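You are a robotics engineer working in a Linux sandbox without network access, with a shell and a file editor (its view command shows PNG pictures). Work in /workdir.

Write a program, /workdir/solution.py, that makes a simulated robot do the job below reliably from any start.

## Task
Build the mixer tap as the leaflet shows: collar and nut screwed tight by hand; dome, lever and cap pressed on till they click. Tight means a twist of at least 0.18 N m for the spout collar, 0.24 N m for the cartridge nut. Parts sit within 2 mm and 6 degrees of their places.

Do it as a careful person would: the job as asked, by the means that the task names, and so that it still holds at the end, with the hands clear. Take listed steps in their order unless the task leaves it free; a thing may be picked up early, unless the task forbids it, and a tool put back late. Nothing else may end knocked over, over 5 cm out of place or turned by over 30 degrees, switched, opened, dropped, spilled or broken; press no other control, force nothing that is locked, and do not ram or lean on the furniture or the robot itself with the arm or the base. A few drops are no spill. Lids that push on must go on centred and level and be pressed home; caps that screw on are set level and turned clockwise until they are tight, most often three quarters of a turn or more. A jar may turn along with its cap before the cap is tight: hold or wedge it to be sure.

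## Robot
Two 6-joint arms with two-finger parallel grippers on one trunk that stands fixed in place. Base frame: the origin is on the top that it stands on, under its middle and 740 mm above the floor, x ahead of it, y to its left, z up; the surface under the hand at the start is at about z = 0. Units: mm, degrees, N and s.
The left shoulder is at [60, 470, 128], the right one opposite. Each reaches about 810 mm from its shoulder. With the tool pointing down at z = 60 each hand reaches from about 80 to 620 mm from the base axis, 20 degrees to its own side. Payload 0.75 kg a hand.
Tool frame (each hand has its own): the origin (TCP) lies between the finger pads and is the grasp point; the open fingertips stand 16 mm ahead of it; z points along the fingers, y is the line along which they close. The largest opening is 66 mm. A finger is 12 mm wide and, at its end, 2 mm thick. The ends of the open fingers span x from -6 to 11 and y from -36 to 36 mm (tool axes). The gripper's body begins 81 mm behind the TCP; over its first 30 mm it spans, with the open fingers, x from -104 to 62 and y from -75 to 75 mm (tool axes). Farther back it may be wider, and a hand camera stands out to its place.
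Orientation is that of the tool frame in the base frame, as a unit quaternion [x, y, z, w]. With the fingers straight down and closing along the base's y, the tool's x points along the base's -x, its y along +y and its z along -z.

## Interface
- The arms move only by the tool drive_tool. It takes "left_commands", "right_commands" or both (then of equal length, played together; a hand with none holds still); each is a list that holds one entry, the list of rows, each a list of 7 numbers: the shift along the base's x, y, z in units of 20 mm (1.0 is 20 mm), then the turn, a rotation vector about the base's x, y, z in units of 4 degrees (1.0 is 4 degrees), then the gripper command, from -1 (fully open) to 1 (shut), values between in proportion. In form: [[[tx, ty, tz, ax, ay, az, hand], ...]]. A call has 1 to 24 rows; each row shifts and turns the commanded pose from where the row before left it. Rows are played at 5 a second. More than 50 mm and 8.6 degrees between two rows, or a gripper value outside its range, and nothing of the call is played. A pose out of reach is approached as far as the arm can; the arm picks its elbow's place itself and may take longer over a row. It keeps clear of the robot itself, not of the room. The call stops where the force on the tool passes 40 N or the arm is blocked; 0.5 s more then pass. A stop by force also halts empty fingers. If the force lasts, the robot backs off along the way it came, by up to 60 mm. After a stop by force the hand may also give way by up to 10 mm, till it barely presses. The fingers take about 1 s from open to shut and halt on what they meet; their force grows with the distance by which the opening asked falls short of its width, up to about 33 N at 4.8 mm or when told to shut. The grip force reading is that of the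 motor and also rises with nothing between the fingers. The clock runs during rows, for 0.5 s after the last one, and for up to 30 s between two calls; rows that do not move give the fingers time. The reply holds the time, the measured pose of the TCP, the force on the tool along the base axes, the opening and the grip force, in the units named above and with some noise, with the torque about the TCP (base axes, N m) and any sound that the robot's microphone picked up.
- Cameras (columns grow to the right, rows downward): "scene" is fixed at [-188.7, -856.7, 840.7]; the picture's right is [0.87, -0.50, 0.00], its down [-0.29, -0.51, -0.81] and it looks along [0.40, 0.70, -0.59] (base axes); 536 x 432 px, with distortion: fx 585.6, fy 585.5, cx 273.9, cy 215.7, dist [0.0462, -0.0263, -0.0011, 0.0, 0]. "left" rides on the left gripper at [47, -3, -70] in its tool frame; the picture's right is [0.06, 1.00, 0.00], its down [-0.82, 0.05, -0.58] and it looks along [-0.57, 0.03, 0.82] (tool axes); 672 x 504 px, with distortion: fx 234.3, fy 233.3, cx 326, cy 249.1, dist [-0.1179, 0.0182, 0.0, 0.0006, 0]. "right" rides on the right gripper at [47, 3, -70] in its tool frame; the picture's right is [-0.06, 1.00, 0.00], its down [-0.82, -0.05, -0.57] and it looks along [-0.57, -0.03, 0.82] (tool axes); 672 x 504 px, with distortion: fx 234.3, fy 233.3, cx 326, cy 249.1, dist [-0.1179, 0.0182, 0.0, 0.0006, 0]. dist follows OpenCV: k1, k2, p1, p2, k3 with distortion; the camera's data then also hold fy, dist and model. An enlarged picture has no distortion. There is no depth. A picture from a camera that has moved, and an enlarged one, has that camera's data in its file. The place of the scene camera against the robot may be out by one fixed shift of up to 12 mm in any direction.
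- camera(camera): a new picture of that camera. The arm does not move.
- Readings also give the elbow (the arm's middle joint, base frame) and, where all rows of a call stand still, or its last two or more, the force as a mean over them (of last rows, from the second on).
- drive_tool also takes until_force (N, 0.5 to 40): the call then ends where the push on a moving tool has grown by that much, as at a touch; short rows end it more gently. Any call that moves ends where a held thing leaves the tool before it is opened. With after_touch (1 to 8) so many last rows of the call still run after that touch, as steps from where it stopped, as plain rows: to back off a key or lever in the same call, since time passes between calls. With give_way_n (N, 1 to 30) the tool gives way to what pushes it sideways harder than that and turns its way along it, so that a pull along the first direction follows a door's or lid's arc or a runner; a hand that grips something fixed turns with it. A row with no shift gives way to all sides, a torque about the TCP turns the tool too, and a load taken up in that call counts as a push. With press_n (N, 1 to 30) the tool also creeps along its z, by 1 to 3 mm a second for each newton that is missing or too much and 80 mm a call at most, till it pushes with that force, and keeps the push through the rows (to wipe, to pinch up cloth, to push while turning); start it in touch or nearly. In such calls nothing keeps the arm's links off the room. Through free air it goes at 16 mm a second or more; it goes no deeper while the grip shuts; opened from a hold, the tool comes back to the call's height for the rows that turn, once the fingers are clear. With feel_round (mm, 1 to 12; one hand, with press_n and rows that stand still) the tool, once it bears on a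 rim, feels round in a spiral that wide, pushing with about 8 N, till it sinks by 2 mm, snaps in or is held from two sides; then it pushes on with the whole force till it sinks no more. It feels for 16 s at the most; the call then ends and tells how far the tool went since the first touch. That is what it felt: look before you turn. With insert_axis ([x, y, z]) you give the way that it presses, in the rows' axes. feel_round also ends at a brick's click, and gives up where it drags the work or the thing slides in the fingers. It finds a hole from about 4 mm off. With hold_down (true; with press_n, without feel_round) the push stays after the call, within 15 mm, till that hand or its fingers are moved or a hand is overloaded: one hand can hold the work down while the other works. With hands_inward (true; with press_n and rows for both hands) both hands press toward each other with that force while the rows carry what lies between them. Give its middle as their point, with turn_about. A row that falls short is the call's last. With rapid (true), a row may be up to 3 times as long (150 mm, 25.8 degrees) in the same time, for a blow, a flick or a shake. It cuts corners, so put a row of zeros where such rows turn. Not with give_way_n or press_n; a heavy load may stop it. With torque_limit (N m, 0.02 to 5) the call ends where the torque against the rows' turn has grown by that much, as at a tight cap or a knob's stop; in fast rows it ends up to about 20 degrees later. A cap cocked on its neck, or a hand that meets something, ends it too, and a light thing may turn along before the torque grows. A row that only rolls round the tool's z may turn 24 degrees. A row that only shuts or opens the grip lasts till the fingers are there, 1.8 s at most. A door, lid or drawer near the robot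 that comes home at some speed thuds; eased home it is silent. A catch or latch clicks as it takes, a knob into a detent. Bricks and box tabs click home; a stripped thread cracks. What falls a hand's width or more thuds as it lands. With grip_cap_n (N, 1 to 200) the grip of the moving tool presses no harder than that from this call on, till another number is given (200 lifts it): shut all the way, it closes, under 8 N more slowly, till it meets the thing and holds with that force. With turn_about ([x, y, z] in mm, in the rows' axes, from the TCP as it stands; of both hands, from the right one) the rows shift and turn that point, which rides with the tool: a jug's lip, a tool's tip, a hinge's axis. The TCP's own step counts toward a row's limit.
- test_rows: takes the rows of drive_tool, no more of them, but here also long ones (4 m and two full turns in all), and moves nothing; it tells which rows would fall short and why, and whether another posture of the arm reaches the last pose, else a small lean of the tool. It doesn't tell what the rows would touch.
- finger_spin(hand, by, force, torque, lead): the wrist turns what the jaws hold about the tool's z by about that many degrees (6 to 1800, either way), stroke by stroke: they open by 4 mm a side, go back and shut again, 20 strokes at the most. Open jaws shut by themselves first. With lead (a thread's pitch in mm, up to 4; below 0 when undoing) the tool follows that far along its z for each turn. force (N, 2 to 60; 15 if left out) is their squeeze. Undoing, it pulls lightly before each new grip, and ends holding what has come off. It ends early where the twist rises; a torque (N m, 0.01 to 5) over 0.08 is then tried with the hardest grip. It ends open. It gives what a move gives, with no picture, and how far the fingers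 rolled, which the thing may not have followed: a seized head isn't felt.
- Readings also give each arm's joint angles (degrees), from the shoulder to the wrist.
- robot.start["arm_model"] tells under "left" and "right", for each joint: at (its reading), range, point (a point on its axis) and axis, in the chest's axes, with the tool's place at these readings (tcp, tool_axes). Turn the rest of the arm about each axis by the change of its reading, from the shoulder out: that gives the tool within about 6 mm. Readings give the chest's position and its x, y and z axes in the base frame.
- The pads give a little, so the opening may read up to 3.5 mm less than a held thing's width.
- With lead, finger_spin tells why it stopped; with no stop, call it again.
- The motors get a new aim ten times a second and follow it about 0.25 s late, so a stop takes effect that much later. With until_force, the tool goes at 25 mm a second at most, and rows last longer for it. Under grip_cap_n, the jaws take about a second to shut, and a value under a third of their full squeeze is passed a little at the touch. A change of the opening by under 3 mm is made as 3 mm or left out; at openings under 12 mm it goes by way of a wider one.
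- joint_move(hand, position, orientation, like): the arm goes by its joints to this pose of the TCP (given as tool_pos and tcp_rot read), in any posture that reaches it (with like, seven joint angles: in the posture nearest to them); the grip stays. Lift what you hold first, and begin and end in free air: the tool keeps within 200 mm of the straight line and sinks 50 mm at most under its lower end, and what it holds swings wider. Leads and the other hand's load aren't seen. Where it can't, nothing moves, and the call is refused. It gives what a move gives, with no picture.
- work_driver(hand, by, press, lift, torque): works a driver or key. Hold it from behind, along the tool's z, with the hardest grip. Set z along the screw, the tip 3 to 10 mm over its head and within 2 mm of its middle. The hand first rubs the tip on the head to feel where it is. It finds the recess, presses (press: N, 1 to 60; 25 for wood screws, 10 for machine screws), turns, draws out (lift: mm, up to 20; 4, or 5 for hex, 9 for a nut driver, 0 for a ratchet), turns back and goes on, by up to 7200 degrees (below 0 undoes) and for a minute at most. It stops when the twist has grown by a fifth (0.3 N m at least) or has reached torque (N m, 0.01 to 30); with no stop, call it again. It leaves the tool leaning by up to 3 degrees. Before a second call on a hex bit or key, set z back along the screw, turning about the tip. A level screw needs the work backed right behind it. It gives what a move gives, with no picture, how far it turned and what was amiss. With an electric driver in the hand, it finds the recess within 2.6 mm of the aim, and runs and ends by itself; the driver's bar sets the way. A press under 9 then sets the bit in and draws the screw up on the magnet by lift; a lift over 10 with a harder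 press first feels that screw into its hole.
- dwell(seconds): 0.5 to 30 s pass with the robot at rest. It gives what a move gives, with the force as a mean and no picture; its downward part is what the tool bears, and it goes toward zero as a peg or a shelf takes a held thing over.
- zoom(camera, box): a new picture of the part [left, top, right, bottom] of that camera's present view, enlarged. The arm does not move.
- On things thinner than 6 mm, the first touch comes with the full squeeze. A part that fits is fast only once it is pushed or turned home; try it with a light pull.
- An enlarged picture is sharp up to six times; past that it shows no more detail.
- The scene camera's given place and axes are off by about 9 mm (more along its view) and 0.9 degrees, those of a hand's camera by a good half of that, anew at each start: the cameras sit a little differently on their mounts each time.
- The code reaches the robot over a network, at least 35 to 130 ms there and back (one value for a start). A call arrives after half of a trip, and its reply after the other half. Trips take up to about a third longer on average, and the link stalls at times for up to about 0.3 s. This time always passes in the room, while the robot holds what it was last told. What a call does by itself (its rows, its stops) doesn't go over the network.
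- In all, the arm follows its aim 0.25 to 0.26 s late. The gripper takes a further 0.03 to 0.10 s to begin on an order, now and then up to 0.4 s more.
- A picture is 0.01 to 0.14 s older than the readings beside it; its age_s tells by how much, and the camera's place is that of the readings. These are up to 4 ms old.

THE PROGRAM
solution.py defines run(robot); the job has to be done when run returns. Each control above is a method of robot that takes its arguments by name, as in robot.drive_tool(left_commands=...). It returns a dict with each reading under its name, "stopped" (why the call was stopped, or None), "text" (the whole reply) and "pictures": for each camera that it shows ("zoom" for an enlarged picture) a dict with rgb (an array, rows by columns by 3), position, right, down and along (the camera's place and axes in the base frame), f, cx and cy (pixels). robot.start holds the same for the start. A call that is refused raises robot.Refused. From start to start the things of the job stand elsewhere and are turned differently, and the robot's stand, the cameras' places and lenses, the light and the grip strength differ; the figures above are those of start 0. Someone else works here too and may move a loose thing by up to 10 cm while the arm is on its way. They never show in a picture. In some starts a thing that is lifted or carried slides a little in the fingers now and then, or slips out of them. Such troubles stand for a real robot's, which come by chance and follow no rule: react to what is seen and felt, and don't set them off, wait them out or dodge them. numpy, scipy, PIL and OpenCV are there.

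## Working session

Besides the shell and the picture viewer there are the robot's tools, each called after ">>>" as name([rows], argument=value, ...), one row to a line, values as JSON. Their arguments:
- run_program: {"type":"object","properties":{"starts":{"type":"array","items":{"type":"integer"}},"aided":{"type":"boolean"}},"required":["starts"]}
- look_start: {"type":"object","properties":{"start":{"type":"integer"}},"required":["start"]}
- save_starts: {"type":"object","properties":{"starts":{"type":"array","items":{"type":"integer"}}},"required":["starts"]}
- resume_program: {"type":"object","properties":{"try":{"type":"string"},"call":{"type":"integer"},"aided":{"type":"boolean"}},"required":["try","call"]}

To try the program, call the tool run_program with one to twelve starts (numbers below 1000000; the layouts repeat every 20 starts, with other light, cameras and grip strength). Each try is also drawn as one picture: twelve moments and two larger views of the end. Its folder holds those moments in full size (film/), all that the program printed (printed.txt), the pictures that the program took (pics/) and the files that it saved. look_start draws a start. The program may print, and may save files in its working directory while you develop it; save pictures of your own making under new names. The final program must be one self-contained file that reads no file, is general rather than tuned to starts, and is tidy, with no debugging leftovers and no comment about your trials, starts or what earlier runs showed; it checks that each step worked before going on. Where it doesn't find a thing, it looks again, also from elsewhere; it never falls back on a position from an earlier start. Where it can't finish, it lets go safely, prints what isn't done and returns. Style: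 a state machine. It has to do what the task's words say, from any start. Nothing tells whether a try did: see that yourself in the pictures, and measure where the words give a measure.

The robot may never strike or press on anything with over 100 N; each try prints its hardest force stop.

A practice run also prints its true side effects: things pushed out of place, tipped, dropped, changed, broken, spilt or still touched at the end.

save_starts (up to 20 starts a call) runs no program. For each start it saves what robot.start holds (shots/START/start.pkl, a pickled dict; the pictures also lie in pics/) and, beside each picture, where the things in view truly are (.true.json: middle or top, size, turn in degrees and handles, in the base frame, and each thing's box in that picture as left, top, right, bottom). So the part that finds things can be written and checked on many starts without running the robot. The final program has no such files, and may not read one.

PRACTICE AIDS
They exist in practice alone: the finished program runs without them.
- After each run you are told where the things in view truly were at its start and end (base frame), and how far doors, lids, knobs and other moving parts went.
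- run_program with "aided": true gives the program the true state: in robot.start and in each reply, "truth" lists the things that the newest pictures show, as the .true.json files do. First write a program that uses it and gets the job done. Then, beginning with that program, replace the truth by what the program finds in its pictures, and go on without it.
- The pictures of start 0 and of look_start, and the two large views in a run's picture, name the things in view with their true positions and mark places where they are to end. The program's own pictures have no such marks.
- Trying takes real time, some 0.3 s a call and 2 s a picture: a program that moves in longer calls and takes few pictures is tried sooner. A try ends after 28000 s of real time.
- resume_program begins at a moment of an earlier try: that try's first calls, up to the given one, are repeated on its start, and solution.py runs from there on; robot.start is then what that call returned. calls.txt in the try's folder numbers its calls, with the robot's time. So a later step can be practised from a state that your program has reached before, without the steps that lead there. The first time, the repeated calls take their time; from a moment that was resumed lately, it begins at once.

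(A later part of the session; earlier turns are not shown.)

View /workdir/v/m.png

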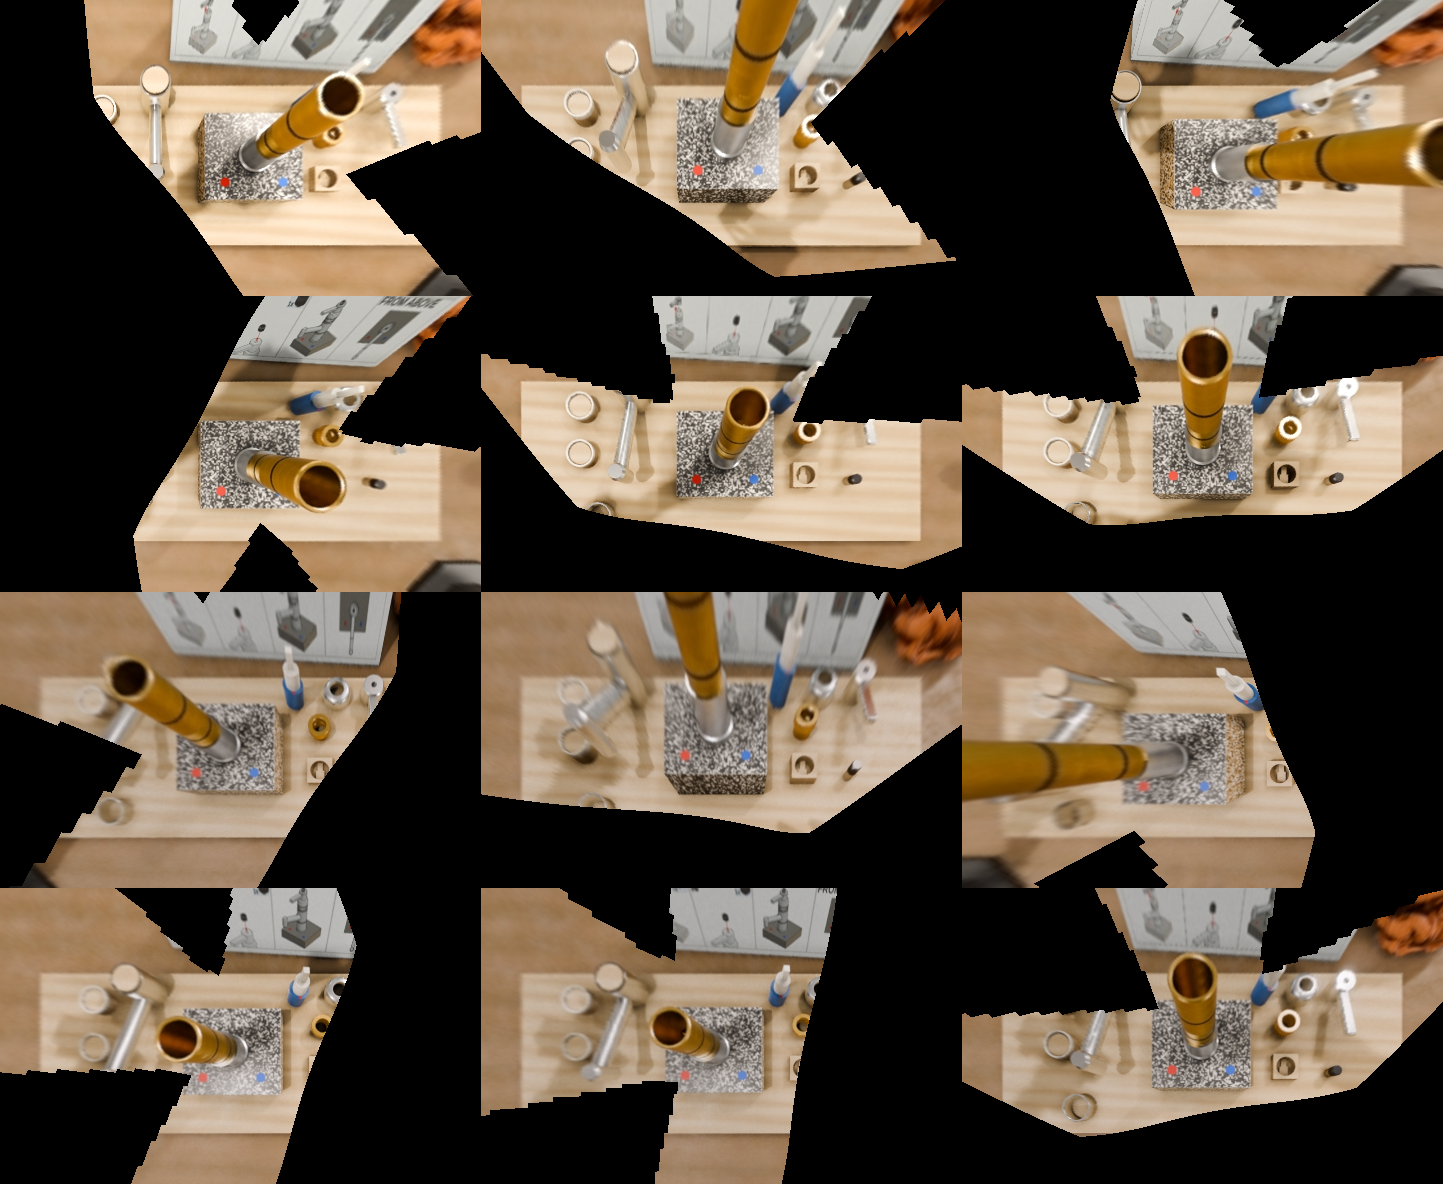

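```bash
cd /workdir && ls && wc -l src/*.py exp/common.py && cat build.sh
```

```text
__pycache__
build.sh
cal.py
cal2.py
cal3.py
cal4.py
cal_005_start1.pkl
cal_006_start0.pkl
cal_006_start3.pkl
cal_008_start1.pkl
cal_008_start5.pkl
dry.py
dv.py
dyn.py
dyn2.py
dyn3.py
dyn4.py
dyn5.py
dyn6.py
exp
geo.py
kin.py
lagdump.py
lagsets.pkl
lib0.py
lib1.py
map0.pkl
meas.py
mont.py
mounts.pkl
off.py
pics
runs
shots
slab1.pkl
solution.py
src
src_old1
start0
t1.py
t10.py
t11.py
t12.py
t13.py
t14.py
t15.py
t16.py
t17.py
t18.py
t2.py
t3.py
t4.py
t5.py
t6.py
t7.py
t8.py
t9.py
v
  203 src/a_base.py
  174 src/b_slab.py
   63 src/c_chain.py
  104 src/d_room.py
  316 src/e_arm.py
   90 src/f_survey.py
  146 src/g_shape.py
   55 src/h_parts.py
   71 src/j_handle.py
   90 src/l_screw.py
   73 src/z_dev.py
   95 exp/common.py
 1480 total
#!/bin/sh
# build.sh [experiment.py]: with an argument builds a development version
cd /workdir
if [ -n "$1" ]; then cat src/[a-y]_*.py src/z_dev.py "$@" > solution.py; else cat src/[a-y]_*.py > solution.py; fi
python -m py_compile solution.py
```

```bash
cd /workdir && cat src/a_base.py src/b_slab.py src/c_chain.py
```

```text
"""Builds the mixer tap with two soft arms, by sight.

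All places are in the tap's frame: the origin is on the table under the column's axis, z is up,
the red and blue dots lie toward -x and the red one toward +y. Units are mm and degrees.
"""
import cv2
import numpy as np
from scipy.ndimage import gaussian_filter1d, maximum_filter1d

X, Y, Z = np.eye(3)


class Setback(Exception):
    """A step did not work out; the state machine decides how to go on."""


class Stopped(Setback):
    """A move was cut short by a force or a torque."""


# ---------------------------------------------------------------- poses

def unit(v):
    v = np.asarray(v, float)
    return v / (np.linalg.norm(v, axis=-1, keepdims=True) + 1e-12)


def size(v):
    return float(np.linalg.norm(v))


def wrap(angle):
    return (angle + 180.0) % 360.0 - 180.0


def heading(v):
    return float(np.degrees(np.arctan2(v[1], v[0])))


def along(angle):
    return np.array([np.cos(np.radians(angle)), np.sin(np.radians(angle)), 0.0])


def between(a, b):
    return float(np.degrees(np.arccos(np.clip(unit(a) @ unit(b), -1, 1))))


def rot(vector):
    return cv2.Rodrigues(np.radians(np.asarray(vector, float)))[0]


def rotvec(R):
    skew = np.array([R[2, 1] - R[1, 2], R[0, 2] - R[2, 0], R[1, 0] - R[0, 1]]) / 2
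    if np.trace(R) < -0.99:
        return np.degrees(cv2.Rodrigues(np.ascontiguousarray(R))[0].ravel())
    return unit(skew) * np.degrees(np.arctan2(size(skew), (np.trace(R) - 1) / 2))


def squared_up(M):
    u, _, vt = np.linalg.svd(M)
    return u @ vt


def quaternion_matrix(quaternion):
    v, w = np.array(quaternion[:3], float), quaternion[3]
    return rot(unit(v) * 2 * np.degrees(np.arctan2(size(v), w)))


def pose(place=(0, 0, 0), R=np.eye(3)):
    T = np.eye(4)
    T[:3, :3], T[:3, 3] = R, place
    return T


def inverse(T):
    return pose(-T[:3, :3].T @ T[:3, 3], T[:3, :3].T)


def carry(T, points):
    return np.asarray(points, float) @ T[:3, :3].T + T[:3, 3]


def gap(goal, now):
    """The shift and the turn that take one pose to another."""
    return np.r_[goal[:3, 3] - now[:3, 3], rotvec(goal[:3, :3] @ now[:3, :3].T)]


def moved(T, step):
    return pose(T[:3, 3] + step[:3], rot(step[3:]) @ T[:3, :3])


def shifted(T, shift):
    return pose(T[:3, 3] + shift, T[:3, :3])


def raised(T, height):
    return shifted(T, height * Z)


def turned(T, vector, about):
    R = rot(vector)
    return pose(about + R @ (T[:3, 3] - about), R @ T[:3, :3])


def hand_axes(yaw, lean):
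    """Tool axes with level jaws, the fingers leaning from straight down toward the heading yaw."""
    return rot(yaw * Z) @ rot(-lean * Y) @ np.diag([-1.0, 1.0, -1.0])


def solve(A, b, prior):
    """Least squares, with each unknown drawn toward zero by its prior weight."""
    return np.linalg.solve(A.T @ A + np.diag(np.square(prior) * np.ones(A.shape[1])), A.T @ b)


def linearised(function, x):
    """A function's values at x, and their slopes."""
    now = function(x)
    return now, np.stack([(function(x + 1e-3 * e) - now) * 1e3 for e in np.eye(len(x))], 1)


def descend(misses, prior, softness):
    """Finds the unknowns that make the misses small; misses beyond the softness count for less."""
    x = np.zeros(len(prior))
    for soft in softness:
        now, slopes = linearised(misses, x)
        weight = 1 / np.sqrt(1 + (now / soft) ** 2)
        x = solve(slopes * weight[:, None], (slopes @ x - now) * weight, prior)
    return x


# ---------------------------------------------------------------- pictures

class View:
    """One picture, with its camera's lens and best known pose."""

    def __init__(self, picture, T):
        self.rgb = np.ascontiguousarray(picture["rgb"])
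        self.grey = cv2.cvtColor(self.rgb, cv2.COLOR_RGB2GRAY).astype(np.float32)
        self.tones = np.log(self.rgb.astype(np.float32) + 30)
        self.f = np.array([picture["f"], picture.get("fy", picture["f"])])
        self.c = np.array([picture["cx"], picture["cy"]]) - 0.5
        self.dist = np.array(picture.get("dist", np.zeros(5)), float)
        self.T = T
        self.free = np.ones(self.grey.shape, np.uint8)
        self.arm = self.q = None

    @property
    def eye(self):
        return self.T[:3, 3]

    def _bend(self, x, y):
        k1, k2, p1, p2, k3 = self.dist
        r2 = x * x + y * y
        return (1 + r2 * (k1 + r2 * (k2 + r2 * k3)),
                2 * p1 * x * y + p2 * (r2 + 2 * x * x), p1 * (r2 + 2 * y * y) + 2 * p2 * x * y)

    def pixels(self, points, T=None):
        T = self.T if T is None else T
        P = (np.asarray(points, float) - T[:3, 3]) @ T[:3, :3]
        depth = np.maximum(P[..., 2], 0.2 * np.hypot(P[..., 0], P[..., 1]) + 1e-6)
        x, y = P[..., 0] / depth, P[..., 1] / depth
        gain, dx, dy = self._bend(x, y)
        return np.stack([x * gain + dx, y * gain + dy], -1) * self.f + self.c

    def rays(self, pixels):
        seen = (np.asarray(pixels, float) - self.c) / self.f
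        x, y = seen[..., 0], seen[..., 1]
        for _ in range(25):
            gain, dx, dy = self._bend(x, y)
            x, y = (seen[..., 0] - dx) / gain, (seen[..., 1] - dy) / gain
        return unit(np.stack([x, y, np.ones_like(x)], -1) @ self.T[:3, :3].T)

    def on_level(self, pixels, height):
        rays = self.rays(pixels)
        return self.eye + rays * ((height - self.eye[2]) / rays[..., 2])[..., None]

    def read(self, image, pixels, how=cv2.INTER_LINEAR):
        uv = np.asarray(pixels, np.float32)
        grid = uv if uv.ndim == 3 else uv.reshape(1, -1, 2)
        out = cv2.remap(image, np.ascontiguousarray(grid), None, how)
        return out.reshape(uv.shape[:-1] + image.shape[2:])

    def shows(self, pixels):
        """Whether these pixels lie in the picture and clear of the fingers."""
        return self.read(self.free, pixels, cv2.INTER_NEAREST) > 0


def level_grid(x0, x1, y0, y1, height, step):
    x, y = np.meshgrid(np.arange(x0, x1 + 1e-6, step), np.arange(y0, y1 + 1e-6, step), indexing="ij")
    return np.stack([x, y, np.full_like(x, height)], -1)


def blur(image, sigma):
    return cv2.GaussianBlur(np.asarray(image, np.float32), (0, 0), sigma)


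def summit(score):
    """Where a score map peaks, to a fraction of a cell; None if that is on its border."""
    i, j = np.unravel_index(score.argmax(), score.shape)
    if not (0 < i < score.shape[0] - 1 and 0 < j < score.shape[1] - 1):
        return None
    row, column = score[i - 1:i + 2, j], score[i, j - 1:j + 2]
    return np.array([i, j]) + [(s[0] - s[2]) / (2 * (s[0] - 2 * s[1] + s[2]) - 1e-9) for s in (row, column)]


# ---------------------------------------------------------------- the granite slab as a landmark

SLAB_TOP = 50.0
SLAB_HALF = np.array([75.0, 85.0])
DOTS = np.array([[-45.0, 50.0, SLAB_TOP], [-45.0, -50.0, SLAB_TOP]])
DOT_RADIUS = 8.0


def dot_colours(rgb):
    """How red and how blue each pixel is."""
    r, g, b = np.moveaxis(rgb.astype(np.float32), -1, 0)
    total = r + g + b + 30
    return (r - 2 * g + b) / total, (b - r) / total


def find_dots(view, around, reach):
    """The pixels of the red and the blue dot, searched for round a place; None if not both show."""
    grid = level_grid(around[0] - reach, around[0] + reach, around[1] - reach, around[1] + reach, SLAB_TOP, 1.0)
    pixels = view.pixels(grid)
    colours = dot_colours(view.read(view.rgb, pixels))
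    grey = view.read(view.grey, pixels)
    speckle = blur(np.abs(grey - blur(grey, 3)) / (blur(grey, 3) + 20), 10)
    found = []
    for colour in colours:
        score = blur(colour, 4) - blur(colour, 12)
        peaks = np.argwhere((score == cv2.dilate(score, np.ones((15, 15)))) & (score > 0.04))
        found.append([(score[tuple(p)], p) for p in peaks])
    pairs = [(min(a, b) * speckle[tuple((p + q) // 2)], p, q) for a, p in found[0] for b, q in found[1]
             if abs(size(p - q) - 100) < 16 and speckle[tuple((p + q) // 2)] > 0.04]
    if not pairs:
        return None
    middles = []
    for which, cell in enumerate(max(pairs, key=lambda pair: pair[0])[1:]):
        middle = grid[tuple(cell)]
        for _ in range(2):
            patch = middle + level_grid(-13, 13, -13, 13, 0, 0.25)
            pixels = view.pixels(patch)
            if not view.shows(pixels[20:-20, 20:-20]).all():
                return None
            r, g, b = np.moveaxis(view.read(view.rgb.astype(np.float32), pixels), -1, 0)
            colour, radius = b - r if which else r - g, np.linalg.norm(patch - middle, axis=-1)
            inner, outer = np.median(colour[radius < 5]), np.median(colour[radius > 11])
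            weight = np.clip(((colour - outer) / (inner - outer + 1e-6) - 0.3) / 0.4, 0, 1) * (radius < 12)
            if not 0.6 < weight.sum() / 16 / (np.pi * DOT_RADIUS ** 2) < 1.5:
                return None
            middle = (patch * weight[..., None]).sum((0, 1)) / weight.sum()
        middles.append(middle)
    return view.pixels(middles)


def fit_camera(view, points, pixels, prior):
    """Moves the view's camera till the points fall on their pixels; gives the misses in pixels."""
    step = descend(lambda x: (view.pixels(points, moved(view.T, x)) - pixels).ravel(),
                   np.repeat(prior, 3), (np.inf, 2.0, 1.0, 0.5, 0.3))
    view.T = moved(view.T, step)
    return np.linalg.norm(pixels - view.pixels(points), axis=1)


class Slab:
    """A map of the slab's speckles, learned at the start, that tells where a camera truly is."""

    CELL = 0.75

    def __init__(self):
        self.grid = level_grid(-SLAB_HALF[0], SLAB_HALF[0], -SLAB_HALF[1], SLAB_HALF[1], SLAB_TOP, self.CELL)
        self.image = self.known = None

    @staticmethod
    def _speckles(view, grid):
        grey = view.read(view.grey, view.pixels(grid), cv2.INTER_CUBIC)
        grey = grey - blur(grey, 6)
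        return grey / np.sqrt(blur(grey * grey, 6) + 9)

    def _open_to(self, view):
        """The cells that neither the fingers nor the column hide."""
        seen = view.shows(view.pixels(self.grid))
        for height in np.arange(SLAB_TOP, min(166, view.eye[2]), 6):
            share = (height - SLAB_TOP) / (view.eye[2] - SLAB_TOP)
            crossing = self.grid + share * (view.eye - self.grid)
            seen &= np.hypot(crossing[..., 0], crossing[..., 1]) > 32 - 6 * (height > 95)
        return seen

    def draw(self, views):
        images = np.array([self._speckles(view, self.grid) for view in views])
        weights = np.array([self._open_to(view) * (view.eye[2] - SLAB_TOP) ** 2
                            / np.linalg.norm(self.grid - view.eye, axis=-1) ** 4 for view in views])
        self.known = weights.sum(0) > 0
        self.image = ((images * weights).sum(0) / (weights.sum(0) + 1e-15)).astype(np.float32)

    def _match(self, view, reach, step, least):
        """Points of the map and the pixels where the view shows them."""
        half, margin = 12, (reach + 0.01) * self.CELL
        grid = level_grid(-SLAB_HALF[0] - margin, SLAB_HALF[0] + margin,
                          -SLAB_HALF[1] - margin, SLAB_HALF[1] + margin, SLAB_TOP, self.CELL)
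        image = self._speckles(view, grid)
        points, seen = [], []
        for i in range(half + 3, self.image.shape[0] - half - 3, step):
            for j in range(half + 3, self.image.shape[1] - half - 3, step):
                rows, columns = slice(i - half, i + half + 1), slice(j - half, j + half + 1)
                if not self.known[rows, columns].all():
                    continue
                window = image[i - half:i + half + 1 + 2 * reach, j - half:j + half + 1 + 2 * reach]
                score = cv2.matchTemplate(window, self.image[rows, columns], cv2.TM_CCOEFF_NORMED)
                peak = summit(score) if score.max() > least else None
                if peak is not None:
                    points.append(self.grid[i, j])
                    seen.append(grid[i, j] + np.r_[peak, 0] * self.CELL)
        return np.reshape(points, (-1, 3)), np.reshape(seen, (-1, 3))

    def locate(self, view, reach=12):
        """Corrects the view's pose; gives the matched points and pixels, or None if too few show."""
        guess = view.T
        points, seen = self._match(view, reach, 16, 0.55)
        if len(points) >= 8:
            _, agree = cv2.estimateAffine2D(points[:, :2].copy(), seen[:, :2].copy(), ransacReprojThreshold=2.0)
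            agree = np.zeros(len(points), bool) if agree is None else agree.ravel() > 0
            points, seen = points[agree], seen[agree]
        for _ in range(2):
            if len(points) >= 8:
                fit_camera(view, points, view.pixels(seen), (0.02, 0.06))
                points, seen = self._match(view, 3, 12, 0.65)
        if len(points) >= 25:
            pixels = view.pixels(seen)
            good = fit_camera(view, points, pixels, (0.005, 0.015)) < 0.5
            if good.sum() >= 25 and np.linalg.svd(points[good] - points[good].mean(0))[1][1] > 100:
                return points[good], pixels[good]
        view.T = guess
        return None

    def learn(self, views):
        """Makes the map from views whose poses are rough, and finds their true poses with it."""
        dots = {view: find_dots(view, DOTS.mean(0), 150) for view in views}
        dots = {view: pixels for view, pixels in dots.items() if pixels is not None}
        for view, pixels in dots.items():
            fit_camera(view, DOTS, pixels, (0.02, 0.15))
        for first in sorted(dots, key=lambda view: -self._open_to(view).mean() * unit(view.eye - SLAB_TOP * Z)[2]):
            for _ in range(2):
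                self.draw([first])
                matches = {view: self.locate(view, 24) for view in dots}
                matches = {view: match for view, match in matches.items() if match is not None}
                if len(matches) < 4 or first not in matches:
                    break
                self._adjust(first, matches, dots)
            else:
                self.draw(list(matches))
                return True
        return False

    @staticmethod
    def _adjust(first, matches, dots):
        """Fits all cameras at once; the map's points stay on the rays of the first one."""
        views = list(matches)
        rays = {view: (matches[view][0] - first.eye) @ first.T[:3, :3] for view in views}

        def misses(view, x):
            T, anchor = moved(view.T, x[:6]), moved(first.T, x[6:])
            ray = rays[view] @ anchor[:3, :3].T
            points = anchor[:3, 3] + ray * ((SLAB_TOP - anchor[2, 3]) / ray[:, 2:])
            return np.r_[view.pixels(points, T) - matches[view][1], view.pixels(DOTS, T) - dots[view]].ravel()

        for soft in (np.inf, np.inf, 1.0, 0.4, 0.2, 0.2):
            blocks, values = [], []
            for k, view in enumerate(views):
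                now, slopes = linearised(lambda x: misses(view, x), np.zeros(12))
                weight = 1 / np.sqrt(1 + (now / soft) ** 2)
                block = np.zeros((len(now), len(views), 6))
                block[:, k] += slopes[:, :6]
                block[:, views.index(first)] += slopes[:, 6:]
                blocks.append(block.reshape(len(now), -1) * weight[:, None])
                values.append(-now * weight)
            for view, step in zip(views, solve(np.vstack(blocks), np.concatenate(values), 0.003).reshape(-1, 6)):
                view.T = moved(view.T, step)


# ---------------------------------------------------------------- kinematics

JOINTS = [0, 1, 3, 4, 5, 6]
REACH = 586.0


def camera_pose(picture):
    return pose(picture["position"], squared_up(np.c_[picture["right"], picture["down"], picture["along"]]))


class Chain:
    """An arm's kinematics, as its motors read them."""

    def __init__(self, start, hand):
        model, chest = start["arm_model"][hand], np.array(start["chest position"])
        self.zero = np.array(model["at"])[JOINTS]
        self.limits = np.array(model["range"])[JOINTS]
        self.points = np.array(model["point"])[JOINTS] + chest
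        self.axes = unit(np.array(model["axis"])[JOINTS])
        self.home = pose(model["tcp"] + chest, squared_up(np.transpose(model["tool_axes"])))

    def frames(self, q):
        """The tool's pose, and a point on each joint's axis with that axis."""
        R, t = np.eye(3), np.zeros(3)
        points, axes = np.empty((6, 3)), np.empty((6, 3))
        for k, vector in enumerate(self.axes * (q - self.zero)[:, None]):
            points[k], axes[k] = R @ self.points[k] + t, R @ self.axes[k]
            R = R @ rot(vector)
            t = points[k] - R @ self.points[k]
        return pose(t, R) @ self.home, points, axes

    def tool(self, q):
        return self.frames(q)[0]

    def slopes(self, q, point=np.zeros(3)):
        """The tool's pose, and how a degree of each joint shifts a point of the tool and turns it."""
        T, points, axes = self.frames(q)
        return T, np.vstack([np.radians(np.cross(axes, carry(T, point) - points)).T, axes.T])

    def joints(self, goal, near):
        """The joint angles for a pose, found from nearby ones; None if there are none."""
        q = np.array(near, float)
        for _ in range(30):
            T, slopes = self.slopes(q)
            miss = gap(goal, T)
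            if size(miss) < 1e-3:
                return q
            step = solve(slopes, miss, 0.01)
            q += step * min(1.0, 25 / np.abs(step).max())
        return None

    def stretch(self, T):
        """How far the wrist is from the shoulder."""
        return size(T[:3, 3] - size(self.home[:3, 3] - self.points[4]) * T[:3, 2] - self.points[1])

    def weight(self, q):
        """The torque that the arm's own weight puts on each joint."""
        T, points, axes = self.frames(q)
        middles = (points[1] + points[2]) / 2, (points[2] + points[4]) / 2, T[:3, 3] - 120 * T[:3, 2]
        return sum((np.cross(middle - points, -newtons * Z) * axes).sum(1) * (np.arange(6) < carried) / 1000
                   for middle, newtons, carried in zip(middles, (5.0, 5.0, 5.0), (2, 3, 6)))
```

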